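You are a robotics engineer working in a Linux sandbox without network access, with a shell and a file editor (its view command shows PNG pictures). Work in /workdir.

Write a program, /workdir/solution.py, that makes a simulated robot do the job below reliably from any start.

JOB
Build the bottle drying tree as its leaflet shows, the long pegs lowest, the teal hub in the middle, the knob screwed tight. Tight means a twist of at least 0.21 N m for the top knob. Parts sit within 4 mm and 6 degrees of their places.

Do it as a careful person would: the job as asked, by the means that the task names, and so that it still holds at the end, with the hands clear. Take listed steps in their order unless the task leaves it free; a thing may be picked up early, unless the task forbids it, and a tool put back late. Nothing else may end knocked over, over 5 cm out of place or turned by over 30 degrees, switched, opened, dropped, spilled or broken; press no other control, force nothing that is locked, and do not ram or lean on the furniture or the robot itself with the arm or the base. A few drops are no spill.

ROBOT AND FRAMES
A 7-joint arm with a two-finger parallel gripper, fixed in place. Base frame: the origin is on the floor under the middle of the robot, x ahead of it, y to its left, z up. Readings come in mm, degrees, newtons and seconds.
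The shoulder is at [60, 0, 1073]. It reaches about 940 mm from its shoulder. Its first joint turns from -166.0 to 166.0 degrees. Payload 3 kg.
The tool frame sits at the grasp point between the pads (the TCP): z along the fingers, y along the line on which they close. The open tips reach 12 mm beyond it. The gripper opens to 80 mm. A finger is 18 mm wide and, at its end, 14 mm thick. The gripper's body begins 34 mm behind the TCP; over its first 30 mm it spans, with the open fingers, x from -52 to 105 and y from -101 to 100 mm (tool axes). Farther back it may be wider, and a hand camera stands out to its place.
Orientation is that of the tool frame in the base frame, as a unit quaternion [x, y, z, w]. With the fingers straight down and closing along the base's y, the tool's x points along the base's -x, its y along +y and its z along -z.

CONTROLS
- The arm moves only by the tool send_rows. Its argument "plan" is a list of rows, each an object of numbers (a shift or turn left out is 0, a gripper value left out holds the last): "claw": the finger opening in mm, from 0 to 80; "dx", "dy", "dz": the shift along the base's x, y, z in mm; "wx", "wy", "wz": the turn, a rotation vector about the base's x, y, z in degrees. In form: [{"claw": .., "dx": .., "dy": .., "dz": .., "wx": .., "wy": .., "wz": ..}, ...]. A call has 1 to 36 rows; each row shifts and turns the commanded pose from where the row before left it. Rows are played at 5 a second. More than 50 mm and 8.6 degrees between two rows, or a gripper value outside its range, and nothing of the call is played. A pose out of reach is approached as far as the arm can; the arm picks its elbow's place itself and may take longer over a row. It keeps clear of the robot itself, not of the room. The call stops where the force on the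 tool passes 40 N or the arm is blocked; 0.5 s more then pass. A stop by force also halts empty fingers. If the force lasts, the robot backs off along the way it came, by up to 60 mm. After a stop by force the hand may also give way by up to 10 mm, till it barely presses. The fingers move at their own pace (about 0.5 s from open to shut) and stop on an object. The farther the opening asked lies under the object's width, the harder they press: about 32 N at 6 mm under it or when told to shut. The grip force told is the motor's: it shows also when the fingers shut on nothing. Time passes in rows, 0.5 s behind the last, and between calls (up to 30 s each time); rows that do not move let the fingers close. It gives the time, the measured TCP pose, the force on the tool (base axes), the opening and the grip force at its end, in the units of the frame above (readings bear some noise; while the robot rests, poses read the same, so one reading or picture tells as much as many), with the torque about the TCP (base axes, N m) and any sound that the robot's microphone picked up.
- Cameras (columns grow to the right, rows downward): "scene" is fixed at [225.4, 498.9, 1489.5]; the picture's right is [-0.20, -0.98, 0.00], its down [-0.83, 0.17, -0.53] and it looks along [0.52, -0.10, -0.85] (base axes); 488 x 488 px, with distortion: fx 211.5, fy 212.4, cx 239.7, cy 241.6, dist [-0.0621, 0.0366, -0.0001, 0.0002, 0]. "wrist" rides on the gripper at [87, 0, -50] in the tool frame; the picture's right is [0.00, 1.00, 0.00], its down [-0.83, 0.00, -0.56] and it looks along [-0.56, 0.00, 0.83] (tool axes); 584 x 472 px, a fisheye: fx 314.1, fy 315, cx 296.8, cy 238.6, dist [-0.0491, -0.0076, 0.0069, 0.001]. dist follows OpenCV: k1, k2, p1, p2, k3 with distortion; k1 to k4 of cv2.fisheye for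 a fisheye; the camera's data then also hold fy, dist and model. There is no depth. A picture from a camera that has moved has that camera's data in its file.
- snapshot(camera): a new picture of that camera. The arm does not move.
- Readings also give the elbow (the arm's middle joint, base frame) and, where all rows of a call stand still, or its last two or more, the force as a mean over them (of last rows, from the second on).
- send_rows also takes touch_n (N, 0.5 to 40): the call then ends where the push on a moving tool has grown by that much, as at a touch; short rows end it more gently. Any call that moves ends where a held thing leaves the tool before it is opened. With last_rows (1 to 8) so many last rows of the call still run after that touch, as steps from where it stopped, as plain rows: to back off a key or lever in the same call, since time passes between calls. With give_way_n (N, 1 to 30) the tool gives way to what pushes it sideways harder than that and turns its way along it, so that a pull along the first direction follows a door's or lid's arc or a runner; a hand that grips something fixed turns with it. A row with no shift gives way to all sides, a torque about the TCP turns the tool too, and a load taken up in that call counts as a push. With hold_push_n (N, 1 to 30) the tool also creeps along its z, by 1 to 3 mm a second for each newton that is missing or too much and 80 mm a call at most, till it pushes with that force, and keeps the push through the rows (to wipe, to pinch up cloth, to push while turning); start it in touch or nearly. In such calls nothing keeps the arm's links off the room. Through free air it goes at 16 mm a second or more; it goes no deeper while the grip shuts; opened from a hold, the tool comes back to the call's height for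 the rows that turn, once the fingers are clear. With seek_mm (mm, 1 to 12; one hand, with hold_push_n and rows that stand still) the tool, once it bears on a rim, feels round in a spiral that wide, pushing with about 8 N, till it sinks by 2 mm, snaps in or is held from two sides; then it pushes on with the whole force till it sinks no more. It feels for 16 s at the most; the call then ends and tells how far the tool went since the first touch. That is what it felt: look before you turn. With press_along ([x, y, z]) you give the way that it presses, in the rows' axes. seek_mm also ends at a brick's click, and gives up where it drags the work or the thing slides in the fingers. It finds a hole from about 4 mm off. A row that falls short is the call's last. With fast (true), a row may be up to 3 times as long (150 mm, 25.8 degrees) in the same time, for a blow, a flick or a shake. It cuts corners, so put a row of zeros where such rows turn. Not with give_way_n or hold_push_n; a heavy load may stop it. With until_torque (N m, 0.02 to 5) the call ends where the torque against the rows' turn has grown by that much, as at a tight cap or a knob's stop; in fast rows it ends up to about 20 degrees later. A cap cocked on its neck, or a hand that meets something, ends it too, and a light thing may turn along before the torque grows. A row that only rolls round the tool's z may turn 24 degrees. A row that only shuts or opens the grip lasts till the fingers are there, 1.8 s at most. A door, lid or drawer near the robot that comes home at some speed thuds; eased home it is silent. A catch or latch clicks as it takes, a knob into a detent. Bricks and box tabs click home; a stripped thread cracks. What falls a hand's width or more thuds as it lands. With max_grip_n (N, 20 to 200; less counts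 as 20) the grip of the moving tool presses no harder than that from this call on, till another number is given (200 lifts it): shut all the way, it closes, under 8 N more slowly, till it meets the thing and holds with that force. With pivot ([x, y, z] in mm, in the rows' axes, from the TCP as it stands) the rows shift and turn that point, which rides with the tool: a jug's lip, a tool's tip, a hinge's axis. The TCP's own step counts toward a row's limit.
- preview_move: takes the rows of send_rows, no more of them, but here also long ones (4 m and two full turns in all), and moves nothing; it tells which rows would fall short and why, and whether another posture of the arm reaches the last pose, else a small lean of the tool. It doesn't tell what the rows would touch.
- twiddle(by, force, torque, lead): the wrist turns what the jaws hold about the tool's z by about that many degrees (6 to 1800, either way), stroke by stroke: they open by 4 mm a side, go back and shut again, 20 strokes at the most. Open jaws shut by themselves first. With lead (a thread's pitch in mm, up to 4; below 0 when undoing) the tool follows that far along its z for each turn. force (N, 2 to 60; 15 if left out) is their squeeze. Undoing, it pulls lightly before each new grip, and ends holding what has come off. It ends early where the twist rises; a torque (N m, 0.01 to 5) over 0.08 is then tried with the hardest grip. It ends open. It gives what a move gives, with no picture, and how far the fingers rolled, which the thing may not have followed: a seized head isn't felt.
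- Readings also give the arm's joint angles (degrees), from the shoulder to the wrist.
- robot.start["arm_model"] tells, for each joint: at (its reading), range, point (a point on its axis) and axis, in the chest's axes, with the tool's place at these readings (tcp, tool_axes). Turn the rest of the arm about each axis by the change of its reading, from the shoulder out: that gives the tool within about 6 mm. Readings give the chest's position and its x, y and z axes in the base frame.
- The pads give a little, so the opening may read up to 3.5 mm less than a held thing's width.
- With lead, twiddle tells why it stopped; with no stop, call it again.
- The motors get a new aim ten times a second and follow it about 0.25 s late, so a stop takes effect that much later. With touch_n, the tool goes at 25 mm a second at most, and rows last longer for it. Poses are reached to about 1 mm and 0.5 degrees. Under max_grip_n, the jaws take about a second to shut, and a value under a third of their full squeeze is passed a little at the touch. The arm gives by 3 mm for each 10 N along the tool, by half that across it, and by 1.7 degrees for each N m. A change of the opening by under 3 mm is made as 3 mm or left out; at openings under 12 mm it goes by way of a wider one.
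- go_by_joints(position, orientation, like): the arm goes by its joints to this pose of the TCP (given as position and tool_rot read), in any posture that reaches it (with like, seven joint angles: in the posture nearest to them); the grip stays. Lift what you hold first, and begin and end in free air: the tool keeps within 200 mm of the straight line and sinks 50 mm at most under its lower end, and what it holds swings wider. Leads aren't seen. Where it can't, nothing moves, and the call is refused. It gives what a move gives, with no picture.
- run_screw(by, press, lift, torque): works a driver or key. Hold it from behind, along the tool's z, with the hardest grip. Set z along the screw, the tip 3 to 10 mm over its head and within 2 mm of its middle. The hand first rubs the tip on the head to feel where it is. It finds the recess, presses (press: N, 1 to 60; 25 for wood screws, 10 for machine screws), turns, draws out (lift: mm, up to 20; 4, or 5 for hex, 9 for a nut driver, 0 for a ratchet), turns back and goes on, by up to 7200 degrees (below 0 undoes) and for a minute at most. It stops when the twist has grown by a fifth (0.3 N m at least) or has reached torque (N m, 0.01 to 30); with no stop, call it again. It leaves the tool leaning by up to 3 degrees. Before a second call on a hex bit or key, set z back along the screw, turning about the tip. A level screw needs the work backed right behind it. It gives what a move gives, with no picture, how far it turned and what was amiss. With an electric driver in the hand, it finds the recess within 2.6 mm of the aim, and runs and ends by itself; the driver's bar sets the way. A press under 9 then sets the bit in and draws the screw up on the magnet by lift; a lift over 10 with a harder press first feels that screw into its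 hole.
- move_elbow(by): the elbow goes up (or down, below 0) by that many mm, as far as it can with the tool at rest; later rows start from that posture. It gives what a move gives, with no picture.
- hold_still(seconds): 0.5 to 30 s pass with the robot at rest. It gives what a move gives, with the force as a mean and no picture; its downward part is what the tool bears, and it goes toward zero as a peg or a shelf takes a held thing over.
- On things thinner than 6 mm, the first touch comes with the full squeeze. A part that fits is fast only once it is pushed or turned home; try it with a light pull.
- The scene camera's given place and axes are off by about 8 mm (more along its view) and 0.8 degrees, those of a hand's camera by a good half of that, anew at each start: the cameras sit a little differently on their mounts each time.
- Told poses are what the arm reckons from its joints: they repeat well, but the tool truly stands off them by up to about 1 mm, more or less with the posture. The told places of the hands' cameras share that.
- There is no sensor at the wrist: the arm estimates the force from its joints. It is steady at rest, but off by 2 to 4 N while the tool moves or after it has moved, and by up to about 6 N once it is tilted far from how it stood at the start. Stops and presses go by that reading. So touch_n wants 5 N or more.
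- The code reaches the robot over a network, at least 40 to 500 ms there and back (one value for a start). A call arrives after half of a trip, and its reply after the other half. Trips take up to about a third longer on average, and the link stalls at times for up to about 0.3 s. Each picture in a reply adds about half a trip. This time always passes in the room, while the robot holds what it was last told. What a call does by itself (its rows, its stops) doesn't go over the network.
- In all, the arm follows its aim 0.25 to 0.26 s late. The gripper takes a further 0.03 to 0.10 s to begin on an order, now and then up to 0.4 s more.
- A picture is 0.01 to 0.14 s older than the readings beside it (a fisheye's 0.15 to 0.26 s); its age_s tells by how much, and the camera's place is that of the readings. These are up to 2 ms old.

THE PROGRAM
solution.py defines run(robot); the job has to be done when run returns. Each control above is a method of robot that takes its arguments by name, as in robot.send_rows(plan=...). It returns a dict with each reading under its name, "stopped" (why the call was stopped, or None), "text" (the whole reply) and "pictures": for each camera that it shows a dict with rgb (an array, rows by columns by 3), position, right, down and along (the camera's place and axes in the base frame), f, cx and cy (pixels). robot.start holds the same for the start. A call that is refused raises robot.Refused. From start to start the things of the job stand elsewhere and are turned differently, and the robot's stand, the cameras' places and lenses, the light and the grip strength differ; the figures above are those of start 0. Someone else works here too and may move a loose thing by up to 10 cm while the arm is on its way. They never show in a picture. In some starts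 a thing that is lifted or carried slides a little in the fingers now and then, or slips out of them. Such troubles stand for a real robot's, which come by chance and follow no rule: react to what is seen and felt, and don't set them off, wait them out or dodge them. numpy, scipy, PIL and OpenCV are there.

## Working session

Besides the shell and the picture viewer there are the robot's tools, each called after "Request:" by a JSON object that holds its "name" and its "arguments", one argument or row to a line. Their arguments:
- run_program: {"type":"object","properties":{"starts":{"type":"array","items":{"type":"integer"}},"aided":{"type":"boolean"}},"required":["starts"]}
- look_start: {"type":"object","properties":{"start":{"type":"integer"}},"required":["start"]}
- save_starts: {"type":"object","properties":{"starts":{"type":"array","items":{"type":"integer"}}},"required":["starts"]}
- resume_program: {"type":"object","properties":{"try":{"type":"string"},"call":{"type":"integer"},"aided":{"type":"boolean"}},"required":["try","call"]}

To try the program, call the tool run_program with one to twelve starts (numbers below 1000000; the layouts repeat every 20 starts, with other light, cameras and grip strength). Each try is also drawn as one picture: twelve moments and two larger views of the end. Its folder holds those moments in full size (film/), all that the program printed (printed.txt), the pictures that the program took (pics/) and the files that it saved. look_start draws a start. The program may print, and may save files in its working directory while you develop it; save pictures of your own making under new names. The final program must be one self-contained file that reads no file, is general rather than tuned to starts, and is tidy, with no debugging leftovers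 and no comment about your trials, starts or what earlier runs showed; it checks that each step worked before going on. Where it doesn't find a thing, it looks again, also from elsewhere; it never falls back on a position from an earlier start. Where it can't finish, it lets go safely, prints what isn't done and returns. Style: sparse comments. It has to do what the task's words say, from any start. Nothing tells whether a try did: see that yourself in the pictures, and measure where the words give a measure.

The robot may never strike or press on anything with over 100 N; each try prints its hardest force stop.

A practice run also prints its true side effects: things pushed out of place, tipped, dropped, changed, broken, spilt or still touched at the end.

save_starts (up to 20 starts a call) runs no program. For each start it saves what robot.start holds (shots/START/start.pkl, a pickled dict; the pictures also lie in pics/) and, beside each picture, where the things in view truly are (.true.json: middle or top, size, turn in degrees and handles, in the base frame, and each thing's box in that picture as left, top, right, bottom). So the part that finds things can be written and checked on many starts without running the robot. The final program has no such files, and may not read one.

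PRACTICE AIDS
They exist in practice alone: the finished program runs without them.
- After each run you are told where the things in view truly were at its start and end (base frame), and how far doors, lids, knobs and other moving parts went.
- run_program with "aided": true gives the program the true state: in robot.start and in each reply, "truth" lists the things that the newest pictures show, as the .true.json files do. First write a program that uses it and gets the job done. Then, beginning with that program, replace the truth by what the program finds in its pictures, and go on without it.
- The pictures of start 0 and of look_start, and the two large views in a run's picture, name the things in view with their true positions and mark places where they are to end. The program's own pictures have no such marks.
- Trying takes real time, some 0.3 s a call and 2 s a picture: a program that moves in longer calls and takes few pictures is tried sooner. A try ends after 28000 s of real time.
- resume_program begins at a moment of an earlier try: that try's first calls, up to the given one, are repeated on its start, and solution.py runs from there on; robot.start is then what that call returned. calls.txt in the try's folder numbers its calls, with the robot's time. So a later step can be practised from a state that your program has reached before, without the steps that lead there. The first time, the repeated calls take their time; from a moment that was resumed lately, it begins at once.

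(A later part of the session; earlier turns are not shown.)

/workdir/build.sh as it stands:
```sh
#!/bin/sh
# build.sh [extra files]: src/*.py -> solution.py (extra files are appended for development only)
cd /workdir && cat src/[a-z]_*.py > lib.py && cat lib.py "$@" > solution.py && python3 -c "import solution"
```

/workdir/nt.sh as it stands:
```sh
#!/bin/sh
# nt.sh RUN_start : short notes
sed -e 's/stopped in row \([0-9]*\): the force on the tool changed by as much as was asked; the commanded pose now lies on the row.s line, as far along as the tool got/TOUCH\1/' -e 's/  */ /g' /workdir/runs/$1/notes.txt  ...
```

```bash
cd /workdir && cat src/f_planning.py
```

```text
# ---------------------------------------------------------------- choosing grips

STAND_OFF, LIFT = 50.0, 45.0


def open_width(kind):
    return WIDTH[kind] + (16 if kind == "knob" else 22)


def backed(tools, by=STAND_OFF):
    return shifted(tools, -by * tools[..., :3, 2])


def symmetries(kind):
    return spin(np.arange(0.0, 360, 90 if kind in HUBS else 15))


def grips_for(kind, awkward=False):
    """Tool poses in the part's frame, each with a cost; the awkward ones serve for fallen or hemmed-in parts.

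    An option gives the tool's pitch, its depth under the part's top, how far it stays back, and the cost.
    """
    if kind in HUBS:
        options = [(0, 9, 0, 0), (0, 3, 0, 15), (20, 8, 0, 6), (-20, 8, 0, 6), (-38, 10, 0, 10), (-57, 14, 0, 4)]
        odd = [(57, 12, 0, 10)] + [(pitch, 48, 8, 20) for pitch in (-150, -120, 120, 150, 180)]
        odd += [(pitch, 7, 0, 25) for pitch in (-66, -48, -29, -10, 10, 32, 45)]
    elif kind == "knob":
        options = [(0, 7.5, 0, 0), (-35, 6, 0, 10), (-20, 6, 0, 10), (15, 6, 0, 10)]
        odd = [(pitch, 11 + 5 * (abs(pitch) > 120), 0, 10) for pitch in (-150, -115, -90, -65, 65, 90, 115, 150, 180)]
        odd += [(pitch, 2, 0, 25) for pitch in (-50, -42, -35, -27, -20, -13, -6, 5, 10, 16, 22)]
    else:
        options = [(pitch, min(34, (28 - 6.5 * abs(np.sin(np.radians(pitch)))) / np.cos(np.radians(pitch))) - less, 0,
                    abs(pitch + 10) / 8 + 25 * (pitch < -45) + 2 * less)
                   for pitch in (-62, -50, -42, -32, -20, -10, 0, 12, 24, 36, 48) for less in (0, 5)]
        odd = [(side * pitch, depth, back,
                25 + back + abs(pitch - 90) / 3 + abs(depth - 25) / 5 + 50 * (depth < 25 or back > 10))
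               for side in (1, -1) for depth in (16, *np.linspace(25, LENGTH[kind] - 14, 4))
               for pitch, back in ((90, 0), (90, 7), (78, 8.6), (68, 3), (68, 9.4), (58, 11), (106, 9), (122, 11))]
    between_sockets = 45 * (kind == "white")
    return [(backed(pose(fingers_down(between_sockets, pitch), (LENGTH[kind] - depth) * Z), back), cost)
            for pitch, depth, back, cost in options + odd * awkward]


def effort(arm, stations, opening, skip=(), held=None):
    """Joint angles at the first of the stations, and a cost for passing them all (inf: impossible).

    A held part counts at the last station only. Poses like those that have failed before cost more.
    """
    q, spare, free = arm.rate(stations[0], opening, skip=skip)
    for tools in stations[1:]:
        good = (spare > 0) & (free > 2)
        if good.any():
            load = held if tools is stations[-1] else None
            _, also_spare, also_free = arm.rate(tools[good], opening, load, skip, q[good])
            spare[good], free[good] = np.minimum(spare[good], also_spare), np.minimum(free[good], also_free)
    cost = 30 * np.exp(-np.maximum(spare, 0) / 8) + 60 * np.exp(-np.maximum(free - 2, 0) / 4)
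    for tool in arm.shunned:
        off = inverse(tool) @ stations[0]
        cost += 80 * (norm(off[:, :3, 3]) < 25) * (norm(turn_of(off[:, :3, :3])) < 35)
    return q, np.where((spare > 0) & (free > 2), cost, np.inf)


class Seat:
    """Places where a part may go, moving along their z; it finds its way in from as far off as play.

    Heights count from there: the part begins to enter at entry and is safely in under inside. A part that slides
    home by itself may be let go as high as that.
    """

    def __init__(self, kind, places, entry, inside, play=3.2, slides=False):
        self.kind, self.places, self.entry, self.inside = kind, np.reshape(places, (-1, 4, 4)), entry, inside
        self.axis, self.play = self.places[0, :3, 2], play
        stops, margins = lattice(np.arange(0, inside - 4 if slides else 1, 3), (35, 14) if kind in PEGS else (20,)).T
        self.manners = np.c_[entry + margins, stops]
        self.manner_cost = 0.5 * stops + np.maximum(stops - 60, 0) + margins.max() - margins

    def homes(self, grip):
        """The poses in which the part may end, and a cost for each."""
        homes = (self.places[:, None] @ symmetries(self.kind)).reshape(-1, 4, 4)
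        askew = self.kind == "knob" and angle_between(grip[:3, 2], -Z) > 3.5
        return homes, np.full(len(homes), np.inf if askew else 0.0)

    def ways_in(self, arm, grip):
        """For each home: its pose, the heights at which to hover and to let go, joint angles and cost."""
        homes, liking = self.homes(grip)
        tools = np.repeat(homes @ grip, len(self.manners), 0)
        hover, last = (shifted(tools, np.outer(np.tile(heights, len(homes)), self.axis)) for heights in self.manners.T)
        halfway = shifted(last, (hover - last)[:, :3, 3] / 2)
        q, cost = effort(arm, [last, hover, halfway, backed(last), backed(last, 25)], open_width(self.kind) + 8)
        cost = cost.reshape(len(homes), -1) + self.manner_cost
        best = cost.argmin(1)
        return homes, self.manners[best], q[np.arange(len(homes)) * len(self.manners) + best], cost.min(1) + liking


class Rest(Seat):
    """Free spots on the board that stay easy to reach. A part is set down as upright (a peg: as flat) as can be."""

    def __init__(self, kind, arm):
        room, lying = arm.room, kind in PEGS
        spots = np.array([room.spot(*at) for at in lattice(np.arange(-240, 241, 20), np.arange(-175, 30, 25))])
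        spots = spots[cdist(spots, [room.dish.at, room.origin]).min(1) > 165]
        frames = (pose(at=spots)[:, None] @ spin(np.arange(0.0, 360, 30))).reshape(-1, 4, 4)
        footprint, balls = carry(frames, np.outer(np.linspace(-0.5, 0.5, 5), lying * LENGTH[kind] * X)), room.balls()
        free = np.min([cdist(footprint[:, i, :2], balls[:, :2]) - balls[:, 3] for i in range(5)], (0, 2))
        free -= 50 if kind in HUBS else 20
        frames, free = frames[free > 5], free[free > 5]
        if not len(frames):
            raise Trouble(f"there is no room to set a {NAME[kind]} down")
        tools = frames @ pose(fingers_down(0), [lying * (25 - LENGTH[kind] / 2), 0, 15])
        with room.foreseen(0 if lying else len(TIERS)):
            cost = effort(arm, [tools, backed(tools)], open_width(kind))[1]
        if not lying:
            cost = np.repeat(cost.reshape(-1, 12).min(1), 12)
        cost = np.minimum(cost, 100) + 20 * np.exp(-free / 15)
        best = np.argsort(cost)[:72]
        super().__init__(kind, frames[best], 6, 12)
        self.cost = cost[best]

    def homes(self, grip):
        leans = np.arange(-165, 181, 15)
        cost = 3.0 * abs(abs(leans) - 90 * (self.kind in PEGS))
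        leans = pose(turn(np.outer(leans, grip[:3, 1])))
        cost[angle_between((leans @ grip)[:, :3, 2], -Z) > 60] = np.inf
        best = np.argsort(cost)[:3]
        leans = spin(180 - heading(leans[best, :3, 2])) @ leans[best]
        middles = LENGTH[self.kind] / 2 * leans[:, :3, 2] * [1, 1, 0]
        leans = shifted(leans, -middles - np.outer(Part(self.kind, leans).lowest, Z))
        return (self.places[:, None] @ leans).reshape(-1, 4, 4), (self.cost[:, None] + cost[best]).ravel()


def ways_to_take(arm, part, grip):
    """Poses in which the part may be taken, with joint angles and cost.

    These are its turns that look the same, and for a lying peg also those into which the closing fingers swing it.
    """
    places, opening = part.pose @ symmetries(part.kind), open_width(part.kind)
    tips = carry(places @ grip, lattice([-9, 9], [-opening / 2 - 14, opening / 2 + 14], [12]))[..., 2].min(1) - 0.5
    places, liking = places[tips > part.lowest], 30.0 * (tips < BENCH)[tips > part.lowest]
    if not len(places):
        return places, places, liking
    if part.kind in PEGS and abs(part.tilt - 90) < 25:
        swings = np.array([0, -17, 17, -33, 33])
        pinch = part.at + grip[2, 3] * part.axis
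        places = (turned_about(pinch, np.outer(swings, Z))[:, None] @ places).reshape(-1, 4, 4)
        balls, swung = arm.room.balls([part]), carry(places, part.shape.balls[:, :3])
        free = (cdist(swung.reshape(-1, 3), balls[:, :3]) - balls[:, 3]).reshape(len(places), -1).min(1) - PEG_RADIUS
        liking = np.where(free > min(free[0], 2) - 0.1, (abs(swings)[:, None] + liking).ravel(), np.inf)
    tools, held = places @ grip, Part(part.kind, inverse(grip)) if part.fallen else None
    q, cost = effort(arm, [tools, backed(tools), backed(tools, 22), shifted(tools, LIFT * Z)], opening, [part], held)
    return places, q, cost + liking + 0.01 * abs(q - arm.joints).sum(1)


def choose(arm, parts, seats):
    """The hardest seat that can be filled, as (cost, seat, part, the part's turned pose, grip), or None."""
    best = {}
    for grip, liking in grips_for(seats[0].kind, isinstance(seats[0], Rest) or any(part.fallen for part in parts)):
        takes = [(part, *ways_to_take(arm, part, grip)) for part in parts]
        takes = [take for take in takes if np.isfinite(take[3]).any()]
        for seat in seats if takes else ():
            q_put, put = seat.ways_in(arm, grip)[2:]
            for part, places, q_take, take in takes:
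                cost = liking + take + (put + 0.03 * abs(q_take[:, None] - q_put).sum(2)).min(1)
                if cost.min() < best.get(seat, [np.inf])[0]:
                    best[seat] = cost.min(), seat, part, places[cost.argmin()], grip
    return max(best.values(), key=lambda plan: plan[0], default=None)


def place_for_tree(arm, part):
    """A place with a clear way to it, at which the tree would leave room to take the part; or None."""
    room, was, things = arm.room, arm.room.dish.pose, arm.room.balls(arm.room.tree)
    spots = np.array([room.spot(*at) for at in lattice(np.arange(-140, 141, 20), np.arange(-100, 1, 20))])
    gaps = np.array([cdist(step[:, :2], things[:, :2]) - things[:, 3] for step in np.linspace(was[:3, 3], spots, 12)])
    sweep = DISH_RADIUS + np.where(things[:, 2] > BENCH + 60, 22, 3)
    clear = np.all(gaps > np.minimum(gaps[0] - 2, sweep), axis=(0, 2))
    clear &= arm.kinematics.solve(pose(fingers_down(heading(room.back)), spots + STUD_TOP * Z))[1] > 0
    spots = spots[clear]
    merit = cdist(spots, part.balls()[:, :3]).min(1) - 0.4 * norm(spots - was[:3, 3])
    for spot in spots[np.argsort(-merit)[:12:3]]:
        room.move(room.tree, pose(was[:3, :3], spot))
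        free = any(np.isfinite(ways_to_take(arm, part, grip)[2]).any() for grip, _ in grips_for(part.kind, True))
        room.move(room.tree, was)
        if free:
            return spot
    return None
```

```bash
cd /workdir && cat src/g_job.py
```

```text
# ---------------------------------------------------------------- looking round

class Lookout:
    """Keeps the room's record in step with what the camera shows."""

    def __init__(self, arm):
        self.arm, self.room, self.board = arm, arm.room, None

    def find_base(self):
        arm, room = self.arm, self.room
        scene, foot = arm.robot.start["pictures"]["scene"], arm.kinematics.shoulder * [1, 1, 0] + BENCH * Z
        aim = scene["position"] + np.multiply(scene["along"], (BENCH - scene["position"][2]) / scene["along"][2])
        for swing, reach in ((0, 600), (20, 640), (-20, 640), (0, 520), (45, 600), (-45, 600)):
            room.origin, room.dish, room.back = None, None, turn((heading(aim - foot) + swing) * Z)[:, 0]
            room.dish = find_dish(arm.look_at(foot + reach * room.back, 420), foot + reach * room.back)
            if room.dish is None:
                continue
            room.origin, room.back = room.dish.at, unit(room.dish.at - foot)
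            views = [arm.look_at(room.origin + up * Z, distance, yaw, pitch) for up, distance, yaw, pitch in
                     ((60, 280, 0, -8), (120, 200, -65, -8), (170, 150, 0, -20), (120, 200, 65, -8), (110, 220, 0, 15))]
            room.dish, quality = calibrate(room.dish, views)
            if quality > 0.5:
                faces = (room.dish.pose @ symmetries("white"))[:, :3, 0]
                room.origin, room.back = room.dish.at, unit(faces[np.argmax(faces @ room.back)] * [1, 1, 0])
                self.board = board_tint(views, room.dish)
                return
            arm.mount[:] = MOUNT
        raise Trouble("the base was not found")

    def follow_tree(self, views):
        """Sets the record to how the tree stands now: the loose base creeps, and each hub has some play on the post."""
        room = self.room
        tree = settle(assembly(room.dish, room.tree[1:]), views, yaws=(-4, 0, 4), reach=7)
        if support(tree, views) < 0.3:
            return self.find_tree_again()
        room.move(room.tree, tree.pose)
        for parts in map(room.tier, range(len(room.hubs))):
            tier, others = assembly(parts[0], parts[1:]), [part for part in room.tree if part not in parts]
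            seen = best_of(tier, tier.pose @ spin(np.arange(-6.0, 7)), views, others)[0]
            seen = fit(seen, views, [0.3, 0.3, 0.1, 0.01, 0.01, 2], (3, 2), others)
            if support(seen, views, others) > 0.3:
                room.move(parts, seen.pose)

    def find_tree_again(self):
        arm, room = self.arm, self.room
        for yaw in (0, -50, 50):
            rim = find_dish(arm.look_at(room.dish.at, 460, yaw), room.dish.at)
            if rim is None:
                continue
            room.move(room.tree, shifted(room.dish.pose, rim.at - room.dish.at))
            views = [arm.look_at(room.dish.at + 110 * Z, 240, side, -8) for side in (-60, 0, 60)]
            tree = settle(assembly(room.dish, room.tree[1:]), views, yaws=range(0, 360, 5))
            if support(tree, views) > 0.4:
                return room.move(room.tree, tree.pose)
        raise Trouble("the base was not found")

    def drift(self, view):
        """How far the tree, seen from here, stands from its place in the record; None if it isn't there."""
        room, held = self.room, self.arm.held
        tree, others = assembly(room.dish, room.hubs), [*room.pegs.values(), held.placed(view.tool @ held.pose)]
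        seen = fit(tree, [view], [2, 2, 0.01, 0.01, 0.01, 0.01], (6, 4, 3, 2, 2), others)
        return seen.at - tree.at if support(seen, [view], others) > 0.3 else None

    def sight(self, part, views=()):
        """The part as the pictures show it in about that place, or None. On doubt it is looked at from elsewhere."""
        views, others = list(views), self.room.around(part)
        for yaw in (0, -55, 55):
            if yaw or not views:
                views.append(self.arm.look_at(part.middle, 200, yaw, -10))
            seen = refit(part, views, others)
            if is_there(seen, views, self.board, others):
                return seen
        return None

    def missing(self, kind):
        wanted = sum((hub == kind) + 4 * (peg == kind) for hub, peg in TIERS) + (kind == "knob")
        return wanted - sum(part.kind == kind for part in [*self.room.parts, self.arm.held] if part)

    def record(self, part):
        room = self.room
        for level, number in product(range(len(room.hubs)), range(4)):
            peg = seated_peg(level, room.hubs[level], number)
            off = carry(inverse(peg.pose), part.at[None])[0]
            in_socket = part.kind == peg.kind and norm(off[:2]) < 6 and off[2] < SOCKET_DEPTH
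            if in_socket and (level, number) not in room.pegs:
                part.sunk = SOCKET_DEPTH
                if off[2] < 4:
                    room.pegs[level, number] = peg
                    return
        room.loose.append(part)
        if part.sunk and not part.fallen:
            room.holes = [hole for hole in room.holes if norm(hole.at - part.at) > 15] + [part]

    def search(self, first=False):
        """Finds the parts that are not accounted for, standing or fallen."""
        arm, room, views, tried = self.arm, self.room, [], []
        for number, (back, *angle) in enumerate(((-70, 350, 0, -10), (-30, 300, 40, -20), (-150, 380, -40, -15))):
            latest = [arm.look_at(room.spot(right, back), *angle) for right in (-270, -100, 100, 270)]
            views += latest
            for kind in filter(self.missing, NAME):
                for part in find_standing(kind, latest, room, self.board):
                    part = self.missing(kind) and (part if first else self.sight(part))
                    if part:
                        self.record(part)
            if arm.lost_at is not None and any(map(self.missing, NAME)):
                under = arm.lost_at * [1, 1, 0] + BENCH * Z
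                views += [arm.look_at(under, 280, 25 * number + yaw, -25) for yaw in (-70, 20)]
            if arm.lost_at is not None or number == 2:
                for kind in filter(self.missing, NAME):
                    self.search_fallen(kind, views, tried)
            if not any(map(self.missing, NAME)):
                break
        room.unseen = []

    def search_fallen(self, kind, views, tried):
        arm, room = self.arm, self.room
        grids = [level_grid(room.dish.at, 480 if up < 45 else 130, BENCH + up, 3) for up in range(-6, 200, 12)]
        spots = stray_spots(kind, views, room, self.board, grids, room.origin if arm.lost_at is None else arm.lost_at)
        for spot in [spot for spot in spots if all(was != kind or norm(spot - at) > 30 for was, at in tried)][:4]:
            tried.append((kind, spot))
            close = [arm.look_at(spot, 200, yaw, pitch) for yaw, pitch in ((0, -25), (-60, 0), (60, 0))]
            grids = [level_grid(spot, 45, spot[2] + up, 1.5) for up in range(-30, 31, 3)]
            marks = stray_spots(kind, close, room, self.board, grids, spot)
            part = marks and find_fallen(kind, marks[0], close, self.board, room.parts)
            if part:
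                self.record(part)
            if not self.missing(kind):
                return


# ---------------------------------------------------------------- the job

NUDGES = np.array([[0, 0], [0, 0], [1, 0], [-1, 0], [0, 1], [0, -1], [2, 0], [-2, 0]])
SNUG, TIGHT = 0.15, 0.4


class Job:
    def __init__(self, robot):
        self.robot, self.room = robot, Room()
        self.arm = Arm(robot, self.room)
        self.lookout = Lookout(self.arm)
        self.written_off, self.tree_moved, self.tight = {}, False, False

    # seats

    def hub_seat(self, level):
        height = COLLAR + level * HUB_HEIGHT
        entry = STUD_TOP - height
        return Seat(TIERS[level][0], shifted(self.room.dish.pose, height * Z), entry, entry - 26, slides=True)

    def knob_seat(self):
        height = COLLAR + len(TIERS) * HUB_HEIGHT
        entry = STUD_TOP - height
        return Seat("knob", shifted(self.room.dish.pose, height * Z), entry, entry - 2.4, play=1.3)

    def parking(self, kind):
        """A free hole of the rack for a peg, the board for other parts."""
        holes = [hole.pose for hole in self.room.holes
                 if hole.kind == kind and all(norm(part.at - hole.at) > 15 for part in self.room.loose)]
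        return Seat(kind, holes, RACK_HEIGHT + 3, RACK_HEIGHT - 12, play=1.1) if holes else Rest(kind, self.arm)

    # handling

    def look_for(self, kind):
        missing = self.lookout.missing
        if missing(kind) > self.written_off.get(kind, 0) or all(part.kind != kind for part in self.room.loose):
            self.lookout.search()
            self.written_off = {other: missing(other) for other in NAME}

    def stock(self, kind):
        """The loose parts of a kind; those that have gone missing are searched for."""
        self.look_for(kind)
        parts = [part for part in self.room.loose if part.kind == kind]
        if not parts:
            raise Trouble(f"no {NAME[kind]} was found")
        return parts

    def take(self, part, place, grip):
        arm, room, kind = self.arm, self.room, part.kind
        arm.travel(backed(place @ grip), open_width(kind))
        seen = self.lookout.sight(part, [arm.view()])
        if seen is None:
            room.loose = [other for other in room.loose if other is not part and not (part.sunk and other.kind == kind)]
            room.holes = [hole for hole in room.holes if hole is not part]
            raise Trouble(f"the {NAME[kind]} was no longer where it had been")
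        part.pose = place if part.fallen else seen.pose @ inverse(part.pose) @ place
        goal = part.pose @ grip
        if max(apart(arm.tool, backed(goal))) > 15:
            arm.travel(backed(goal), open_width(kind))
        room.loose.remove(part)
        arm.move(backed(goal, 40), goal, step=5, touch_n=14)
        if apart(arm.tool, goal)[0] < 3.5:
            arm.grip(0)
        if abs(arm.gap - WIDTH[kind]) > 4:
            arm.lost_at = part.middle
            arm.shunned.append(goal)
            self.let_go(kind)
            raise Trouble(f"the fingers missed the {NAME[kind]}")
        arm.held = Part(kind, inverse(arm.tool) @ part.pose)
        arm.move(shifted(arm.tool, LIFT * (part.axis if part.sunk else Z)), step=12)
        self.check_hand(part.fallen)

    def fetch(self, seats):
        """Takes up a part for one of the seats, after setting it aside if need be. Returns that seat."""
        arm, kind = self.arm, seats[0].kind
        for _ in range(7):
            parts = self.stock(kind)
            fallen = [part for part in parts if part.fallen]
            if fallen and self.set_aside(fallen, self.parking(kind)):
                continue
            plan = choose(arm, fallen or [part for part in parts if norm(part.at - self.room.dish.at) < 165], seats)
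            if not plan and fallen and kind in PEGS and self.set_aside(fallen, Rest(kind, arm)):
                continue
            plan = plan or choose(arm, parts, seats)
            if plan:
                self.take(*plan[2:])
                return plan[1]
            if not self.set_aside(parts, self.parking(kind)):
                self.dig_out(parts[0])
                break
        raise Trouble(f"there was no way to take a {NAME[kind]} to its place")

    def check_hand(self, may_swing=False):
        """Looks how the held part sits in the fingers."""
        view = self.arm.view()
        self.arm.held = find_in_hand(self.arm.held, view, self.lookout.board, may_swing) or self.arm.held
        return view

    def bring(self, seat):
        """Carries the held part over its seat. Returns its pose when home, and the heights to hover and let go at."""
        arm = self.arm
        for _ in range(3):
            grip = inverse(arm.held.pose)
            homes, heights, q, cost = seat.ways_in(arm, grip)
            best = np.argmin(cost + 0.03 * abs(q - arm.joints).sum(1))
            if np.isinf(cost[best]):
                raise Trouble(f"the {NAME[seat.kind]} could not be put in as it was held")
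            arm.travel(shifted(homes[best] @ grip, heights[best, 0] * seat.axis))
            view = self.check_hand()
            if max(apart(grip, inverse(arm.held.pose))) < 4:
                break
        drift = self.lookout.drift(view) if seat.places[0, 2, 3] > BENCH + 10 else 0 * Z
        if drift is None:
            self.tree_moved = True
            raise Trouble("the base was no longer where it had been")
        return shifted(homes[best], drift), *heights[best]

    def put(self, seat):
        """Brings the held part into the seat and keeps hold of it. Returns its pose when home."""
        arm = self.arm

        def go(level, **options):
            return arm.move(shifted(aim, level * seat.axis) @ inverse(arm.held.pose), **options)

        def height():
            return ((arm.tool @ arm.held.pose)[:3, 3] - aim[:3, 3]) @ seat.axis

        for nudge in NUDGES * seat.play:
            home, hover, stop = self.bring(seat)
            aim = shifted(home, nudge @ [np.cross(arm.tool[:3, 1], seat.axis), arm.tool[:3, 1]])
            if not go(seat.entry + 3, step=4, touch_n=10):
                go(stop or -6, step=2, touch_n=10)
            if abs(height() - stop) > 3:
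                self.check_hand()
            if stop + 3 < height() < seat.inside and seat.kind != "knob":
                go(stop or -3, step=2, touch_n=20)
            if -4.5 < height() < seat.inside:
                return home
            go(hover, step=8)
        arm.shunned.append(home @ inverse(arm.held.pose))
        raise Trouble(f"the {NAME[seat.kind]} would not go in")

    def let_go(self, kind):
        arm, self.arm.held = self.arm, None
        arm.grip(open_width(kind) + 8)
        arm.move(backed(arm.tool))

    def set_down(self, seat):
        part = Part(seat.kind, self.put(seat), 0 if isinstance(seat, Rest) else RACK_HEIGHT)
        self.let_go(seat.kind)
        if part.fallen:
            self.arm.lost_at = part.middle
        else:
            self.lookout.record(part)

    def set_aside(self, parts, seat):
        """Moves one of the parts to that seat, where it is easier to take. Returns whether that could be done."""
        plan = choose(self.arm, parts, [seat])
        if plan:
            self.take(*plan[2:])
            self.set_down(plan[1])
        return bool(plan)

    def reach(self, stations, opening, skip):
        """Moves the open fingers to that pose of the first station from which the others are passed best."""
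        arm = self.arm
        q, cost = effort(arm, stations, opening, skip)
        goal = stations[0][np.argmin(cost + 0.1 * abs(q - arm.joints).sum(1))]
        if apart(arm.tool, goal)[0] > 15:
            arm.travel(backed(goal), opening)
        if np.isinf(cost.min()) or arm.move(goal, step=4, touch_n=14):
            raise Trouble("something is in the way to the top of the post")

    def carry_tree(self, spot):
        """Lifts the tree by its post, just off the board, and stands it on that spot."""
        arm, room = self.arm, self.room
        way = (spot - room.dish.at) * [1, 1, 0]
        if norm(way) < 8:
            return
        height = max(COLLAR + len(room.hubs) * HUB_HEIGHT + 14, POST_HEIGHT - 8)
        tools = room.dish.pose @ pose(fingers_down(np.arange(0.0, 360, 90)), height * Z)
        self.reach([tools, shifted(tools, way)], 30, room.tree)
        arm.grip(0)
        start = arm.tool
        if arm.gap > 3:
            arm.move(shifted(start, 14 * Z), shifted(start, 14 * Z + way), step=4, touch_n=25)
            arm.move(shifted(arm.tool, (start - arm.tool)[2, 3] * Z), step=2)
            room.move(room.tree, shifted(room.dish.pose, (arm.tool - start)[:3, 3] * [1, 1, 0]))
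        arm.grip(30)
        arm.move(backed(arm.tool))
        self.inspect()
        if norm(spot - room.dish.at) > 15:
            raise Trouble("the tree could not be moved")

    def dig_out(self, part):
        """Stands the tree elsewhere for as long as it takes to set aside a part that it hems in."""
        def clear_away():
            parts = [other for other in self.stock(part.kind) if other.fallen] or self.stock(part.kind)
            return self.set_aside(parts, self.parking(part.kind)) or self.set_aside(parts, Rest(part.kind, self.arm))

        spot = place_for_tree(self.arm, part)
        if spot is not None:
            try:
                self.attempt(self.carry_tree, spot)
                self.attempt(clear_away)
            finally:
                self.attempt(self.carry_tree, self.room.origin)

    def empty_hand(self):
        arm = self.arm
        for seat_for in (self.parking, lambda kind: Rest(kind, self.arm)):
            if arm.held:
                with suppress(Trouble):
                    self.set_down(seat_for(arm.held.kind))
        if arm.held:
            with suppress(Trouble):
                lowest = arm.held.placed(arm.tool @ arm.held.pose).lowest
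                arm.move(shifted(arm.tool, (BENCH - lowest) * Z), step=4, touch_n=8)
                arm.lost_at = arm.tool[:3, 3]
                self.let_go(arm.held.kind)

    def stand_clear(self):
        with suppress(Trouble, self.robot.Refused):
            self.arm.grip(min(self.arm.gap + 20, 80))
            self.arm.move(backed(self.arm.tool), shifted(backed(self.arm.tool), 80 * Z), step=8, touch_n=15)

    # steps

    def mount_hub(self, level):
        lookout, seat = self.lookout, self.hub_seat(level)
        hub = lookout.missing(seat.kind) and lookout.sight(Part(seat.kind, seat.places[0]))
        if not hub:
            self.fetch([seat])
            self.put(seat)
            self.let_go(seat.kind)
            hub = lookout.sight(Part(seat.kind, seat.places[0]), [self.arm.view()])
        if not hub or abs(hub.at[2] - seat.places[0, 2, 3]) > 3.5:
            self.arm.lost_at = self.room.dish.at
            raise Trouble(f"the {NAME[seat.kind]} is not down on the post")
        self.room.hubs.append(hub.placed(upright(hub.pose, seat.places[0, :3, 3])))

    def make_room(self):
        """Moves away the parts from which the growing tree would keep the hand."""
        for tiers, seat in enumerate([self.hub_seat(1), self.hub_seat(2), self.knob_seat()], 1):
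            parts = self.stock(seat.kind)
            with self.room.foreseen(tiers):
                plan = choose(self.arm, parts, [seat])
                easy = plan and ways_to_take(self.arm, plan[2], plan[4])[2].min() < 45
            if not easy:
                self.set_aside(parts, self.parking(seat.kind))

    def square_hub(self, level):
        """Turns a hub to the middle of its play on the post, by the peg that the hand holds in it."""
        arm, room = self.arm, self.room
        askew = turn_of(room.hubs[level].pose[:3, :3] @ room.dish.pose[:3, :3].T)[2]
        if abs(askew) > 1.2:
            arm.move(turned_about(room.dish.at, -(askew + np.sign(askew)) * Z) @ arm.tool, step=1, touch_n=12)
            room.move(room.tier(level), room.hubs[level].pose @ spin(-askew))

    def mount_peg(self, level):
        arm, room = self.arm, self.room
        hub, kind = room.hubs[level], TIERS[level][1]
        self.look_for(kind)
        if not self.open_sockets(level):
            return
        seats = {Seat(kind, hub.pose @ socket_pose(hub.kind, number), SOCKET_DEPTH, SOCKET_DEPTH - 12): number
                 for number in range(4) if (level, number) not in room.pegs}
        seat = self.fetch(list(seats))
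        self.put(seat)
        self.square_hub(level)
        self.let_go(kind)
        view = arm.view()
        if not self.check_peg(level, seats[seat], [view]):
            raise Trouble(f"the {NAME[kind]} did not stay home in its socket")
        room.move(room.tier(level), upright(refit(hub, [view], room.around(hub)).pose, hub.at))

    def check_peg(self, level, number, views):
        """Whether the socket holds its peg; the record is set to what is seen."""
        room, peg = self.room, seated_peg(level, self.room.hubs[level], number)
        room.pegs.pop((level, number), None)
        seen = self.lookout.sight(peg, views)
        if seen and (seen.at - peg.at) @ peg.axis > 3:
            seen = self.lookout.sight(peg, views + [self.arm.look_at(peg.middle, 200, yaw, -10) for yaw in (-55, 55)])
        if seen is None:
            self.arm.lost_at = peg.middle
            room.unseen.append(peg)
        elif (seen.at - peg.at) @ peg.axis > 4:
            room.loose.append(seen)
        else:
            room.pegs[level, number] = peg
        return (level, number) in room.pegs

    def reach_knob(self, depth):
        """Puts the open fingers round the knob on the post, with room for the wrist to turn."""
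        knob = self.room.knob
        tools = pose(fingers_down(np.arange(0.0, 360, 15)), knob.top - depth * Z)
        self.reach([tools, turned_about(knob.at, -45 * Z) @ tools], open_width("knob"), [knob])

    def tighten(self):
        """The last turn, pressing down so that the loose base stays put. Returns whether the twist was felt."""
        arm = self.arm
        self.reach_knob(6)
        arm.grip(0)
        arm.follow(np.array([arm.tool] * 6), hold_push_n=9)
        turns = turned_about(self.room.knob.at, np.outer(np.arange(1, 25) * -1.5, Z))
        stopped = arm.follow(turns @ arm.tool, hold_push_n=9, until_torque=TIGHT)
        arm.follow(shifted(arm.tool, (0 if stopped else 3) * Z)[None], open_width("knob"))
        return "torque" in str(stopped)

    def mount_knob(self):
        arm, room, seat = self.arm, self.room, self.knob_seat()
        if not room.knob:
            self.fetch([seat])
            self.put(seat)
            room.knob, arm.held = Part("knob", arm.tool @ arm.held.pose), None
        pressed = False
        for _ in range(7):
            if arm.gap > WIDTH["knob"] + 6:
                self.reach_knob(7.5)
            before = arm.tool[2, 3]
            reply = arm.read(self.robot.twiddle(by=1800, force=20, torque=SNUG, lead=THREAD_LEAD))
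            room.knob.pose = shifted(room.knob.pose, (arm.tool[2, 3] - before) * Z)
            view = arm.view()
            self.lookout.follow_tree([view])
            room.knob = self.lookout.sight(room.knob, [view])
            if room.knob is None:
                arm.lost_at = room.dish.at
                raise Trouble("the knob came off the post")
            if "twist" in str(reply["stopped"]) and room.knob.at[2] < seat.places[0, 2, 3] + 2.5:
                self.tight = pressed and abs(reply["fingers rolled"]) < 120 or self.tighten()
                if self.tight:
                    return self.let_go("knob")
                pressed = True
        self.let_go("knob")
        raise Trouble("the knob did not come tight")

    def inspect(self):
        views = [self.arm.look_at(self.room.dish.at + 130 * Z, 270, yaw, -15) for yaw in (-55, 55, 0)]
        self.lookout.follow_tree(views)
        for level, number in list(self.room.pegs):
            self.check_peg(level, number, views)

    def attempt(self, step, *arguments):
        """Runs a step, and again after trouble, until the same trouble keeps coming back."""
        troubles = []
        while True:
            try:
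                if self.tree_moved:
                    self.lookout.find_tree_again()
                    self.tree_moved = False
                return step(*arguments)
            except (Trouble, self.robot.Refused) as trouble:
                troubles.append(str(trouble))
                self.empty_hand()
                if len(troubles) == 8 or troubles.count(troubles[-1]) == 3:
                    raise Trouble(troubles[-1]) from None

    def open_sockets(self, level):
        return 4 - sum(tier == level for tier, _ in self.room.pegs)

    def left_to_do(self):
        left = []
        for level, (hub, peg) in enumerate(TIERS):
            if level >= len(self.room.hubs):
                left.append(f"the {NAME[hub]} of tier {level + 1}")
            if self.open_sockets(level):
                left.append(f"{self.open_sockets(level)} of the {NAME[peg]}s of tier {level + 1}")
        return left if self.tight else left + ["screwing the knob tight"]

    def build(self):
        self.attempt(self.lookout.find_base)
        self.attempt(self.lookout.search, True)
        for _ in range(3):
            for level in range(len(TIERS)):
                if level == len(self.room.hubs):
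                    self.attempt(self.mount_hub, level)
                    if level == 0:
                        with suppress(Trouble):
                            self.attempt(self.make_room)
                while self.open_sockets(level):
                    self.attempt(self.mount_peg, level)
            if not self.tight:
                self.attempt(self.mount_knob)
            self.attempt(self.inspect)
            if not self.left_to_do():
                return
        raise Trouble("pegs keep coming out")


def run(robot):
    job = Job(robot)
    try:
        job.build()
        print("The drying tree is built and its knob is tight.")
    except Trouble as trouble:
        job.stand_clear()
        print(f"Stopped: {trouble}. Not done: {', '.join(job.left_to_do()) or 'the last look at the tree'}.")
```

```bash
cd /workdir && for s in 126 132 135 139 136 137; do echo == $s; ./nt.sh 025_start$s 150 | grep -E "carr|TROUBLE"; done
```

```text
== 126
 752 546 v70 carry [-84.5 85.2 0. ] 44.78
 818 586 v73 carried [ 1.6 1.9 -0.8] 44.90
 934 662 v86 carry [ 83. -87.1 0.8] 44.90
 988 696 v89 carried [ 0.5 0.8 -0.4] 45.17
 988 696 v89 TROUBLE Trouble('forced dig')
1051 725 v93 carry [ 84. -85.9 0.4] 45.17
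1136 758 v96 carried [-0.1 -0.2 -1.3] 45.18
1189 785 v99 carry [-84.4 85.4 1.3] 45.18
1279 819 v102 carried [ 0.7 1.2 -1.4] 45.35
1279 819 v102 TROUBLE Trouble('forced dig')
== 132
 758 539 v68 carry [-56.6 56.5 -0. ] -44.95
 810 571 v71 carried [ 0.5 -1.6 -1. ] -45.14
 853 602 v74 carry [ 56.1 -55. 1. ] -45.14
 897 632 v77 carried [-0.8 -0.6 -1.4] -45.55
 897 632 v77 TROUBLE Trouble('forced dig')
 940 660 v81 carry [ 85.7 -84.1 1.4] -45.55
 998 693 v84 carried [ 1.3 0.5 -0.9] -46.01
1040 721 v87 carry [-86.2 84.3 0.9] -46.01
1120 755 v90 carried [ 0.9 -0.5 -0.8] -46.38
1120 755 v90 TROUBLE Trouble('forced dig')
== 135
 830 602 v77 carry [-84.2 85.5 0. ] 44.55
 886 640 v80 carried [ 1.3 0.7 -0.9] 44.75
 975 698 v89 carry [ 82.9 -86.2 0.9] 44.75
1048 732 v92 carried [ 0.3 -0.2 -1.1] 44.83
1048 732 v92 TROUBLE Trouble('forced dig')
1115 762 v96 carry [ 83.9 -85.3 1.1] 44.83
1206 795 v99 carried [-0.4 -1. -0.7] 45.24
1259 824 v102 carry [-83.8 86.5 0.7] 45.24
1342 860 v105 carried [ 0.7 0.3 -1. ] 45.46
1342 860 v105 TROUBLE Trouble('forced dig')
== 139
 142 106 v17 TROUBLE Trouble('the knob was no longer where it had been')
 870 640 v77 carry [-99.8 98.1 0. ] -44.51
 925 678 v80 carried [ 0.5 -1.5 -0.8] -44.55
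 971 711 v83 carry [ 99.4 -96.7 0.8] -44.55
1043 750 v86 carried [ 0.4 0.9 -0.4] -44.59
1043 750 v86 TROUBLE Trouble('forced dig')
1113 783 v90 carry [-100.2 97.3 0.4] -44.59
1216 825 v93 carried [ 0.5 0.5 -0.6] -44.48
1276 856 v96 carry [ 99.3 -98.7 0.6] -44.48
1363 899 v99 carried [ 1.2 -0.9 -0.4] -44.52
1363 899 v99 TROUBLE Trouble('forced dig')
== 136
 863 668 v70 carry [-85.2 84.5 0. ] 45.21
 901 702 v73 TROUBLE Trouble('the tree could not be moved')
 901 702 v73 carry [-84.5 86.3 0.7] 45.23
 963 742 v76 carried [ 1.8 -0.3 -0.1] 45.14
1014 779 v79 carry [ 83.3 -84.3 0.1] 45.14
1099 818 v82 carried [ 1. 1.4 -0.3] 45.10
1099 818 v82 TROUBLE Trouble('forced dig')
1184 854 v86 carry [ 84.1 -85.9 0.3] 45.10
1283 894 v89 carried [-0.6 -0.8 -0.6] 45.04
1337 927 v92 carry [-84.5 85.3 0.6] 45.04
1418 967 v95 carried [ 1.5 1.3 -0.4] 44.98
1418 967 v95 TROUBLE Trouble('forced dig')
== 137
 790 571 v68 carry [-97.6 100.3 0. ] 44.22
 855 610 v71 carried [ 2.4 0.2 -0.9] 43.98
 898 643 v74 carry [ 95.3 -100.5 0.9] 43.98
 957 681 v77 carried [ 1.7 1. -1.1] 44.03
 957 681 v77 TROUBLE Trouble('forced dig')
1006 712 v81 carry [ 82. -87. 1.1] 44.03
1086 748 v84 carried [ 2.2 1.7 -0.6] 44.04
1136 779 v87 carry [-85.9 84.3 0.6] 44.04
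1237 817 v90 carried [ 0.5 -0.6 -0.4] 43.65
1237 817 v90 TROUBLE Trouble('forced dig')
```

```bash
cd /workdir && ./build.sh && wc -l solution.py && (python3 -m pyflakes solution.py 2>&1 | head) ; grep -n "truth\|open(\|print(" solution.py; rm -rf src_026; cp -r src src_026; cp solution.py sol_026.py
```

```text
1680 solution.py
python3.13: No module named pyflakes
1677:        print("The drying tree is built and its knob is tight.")
1680:        print(f"Stopped: {trouble}. Not done: {', '.join(job.left_to_do()) or 'the last look at the tree'}.")
```

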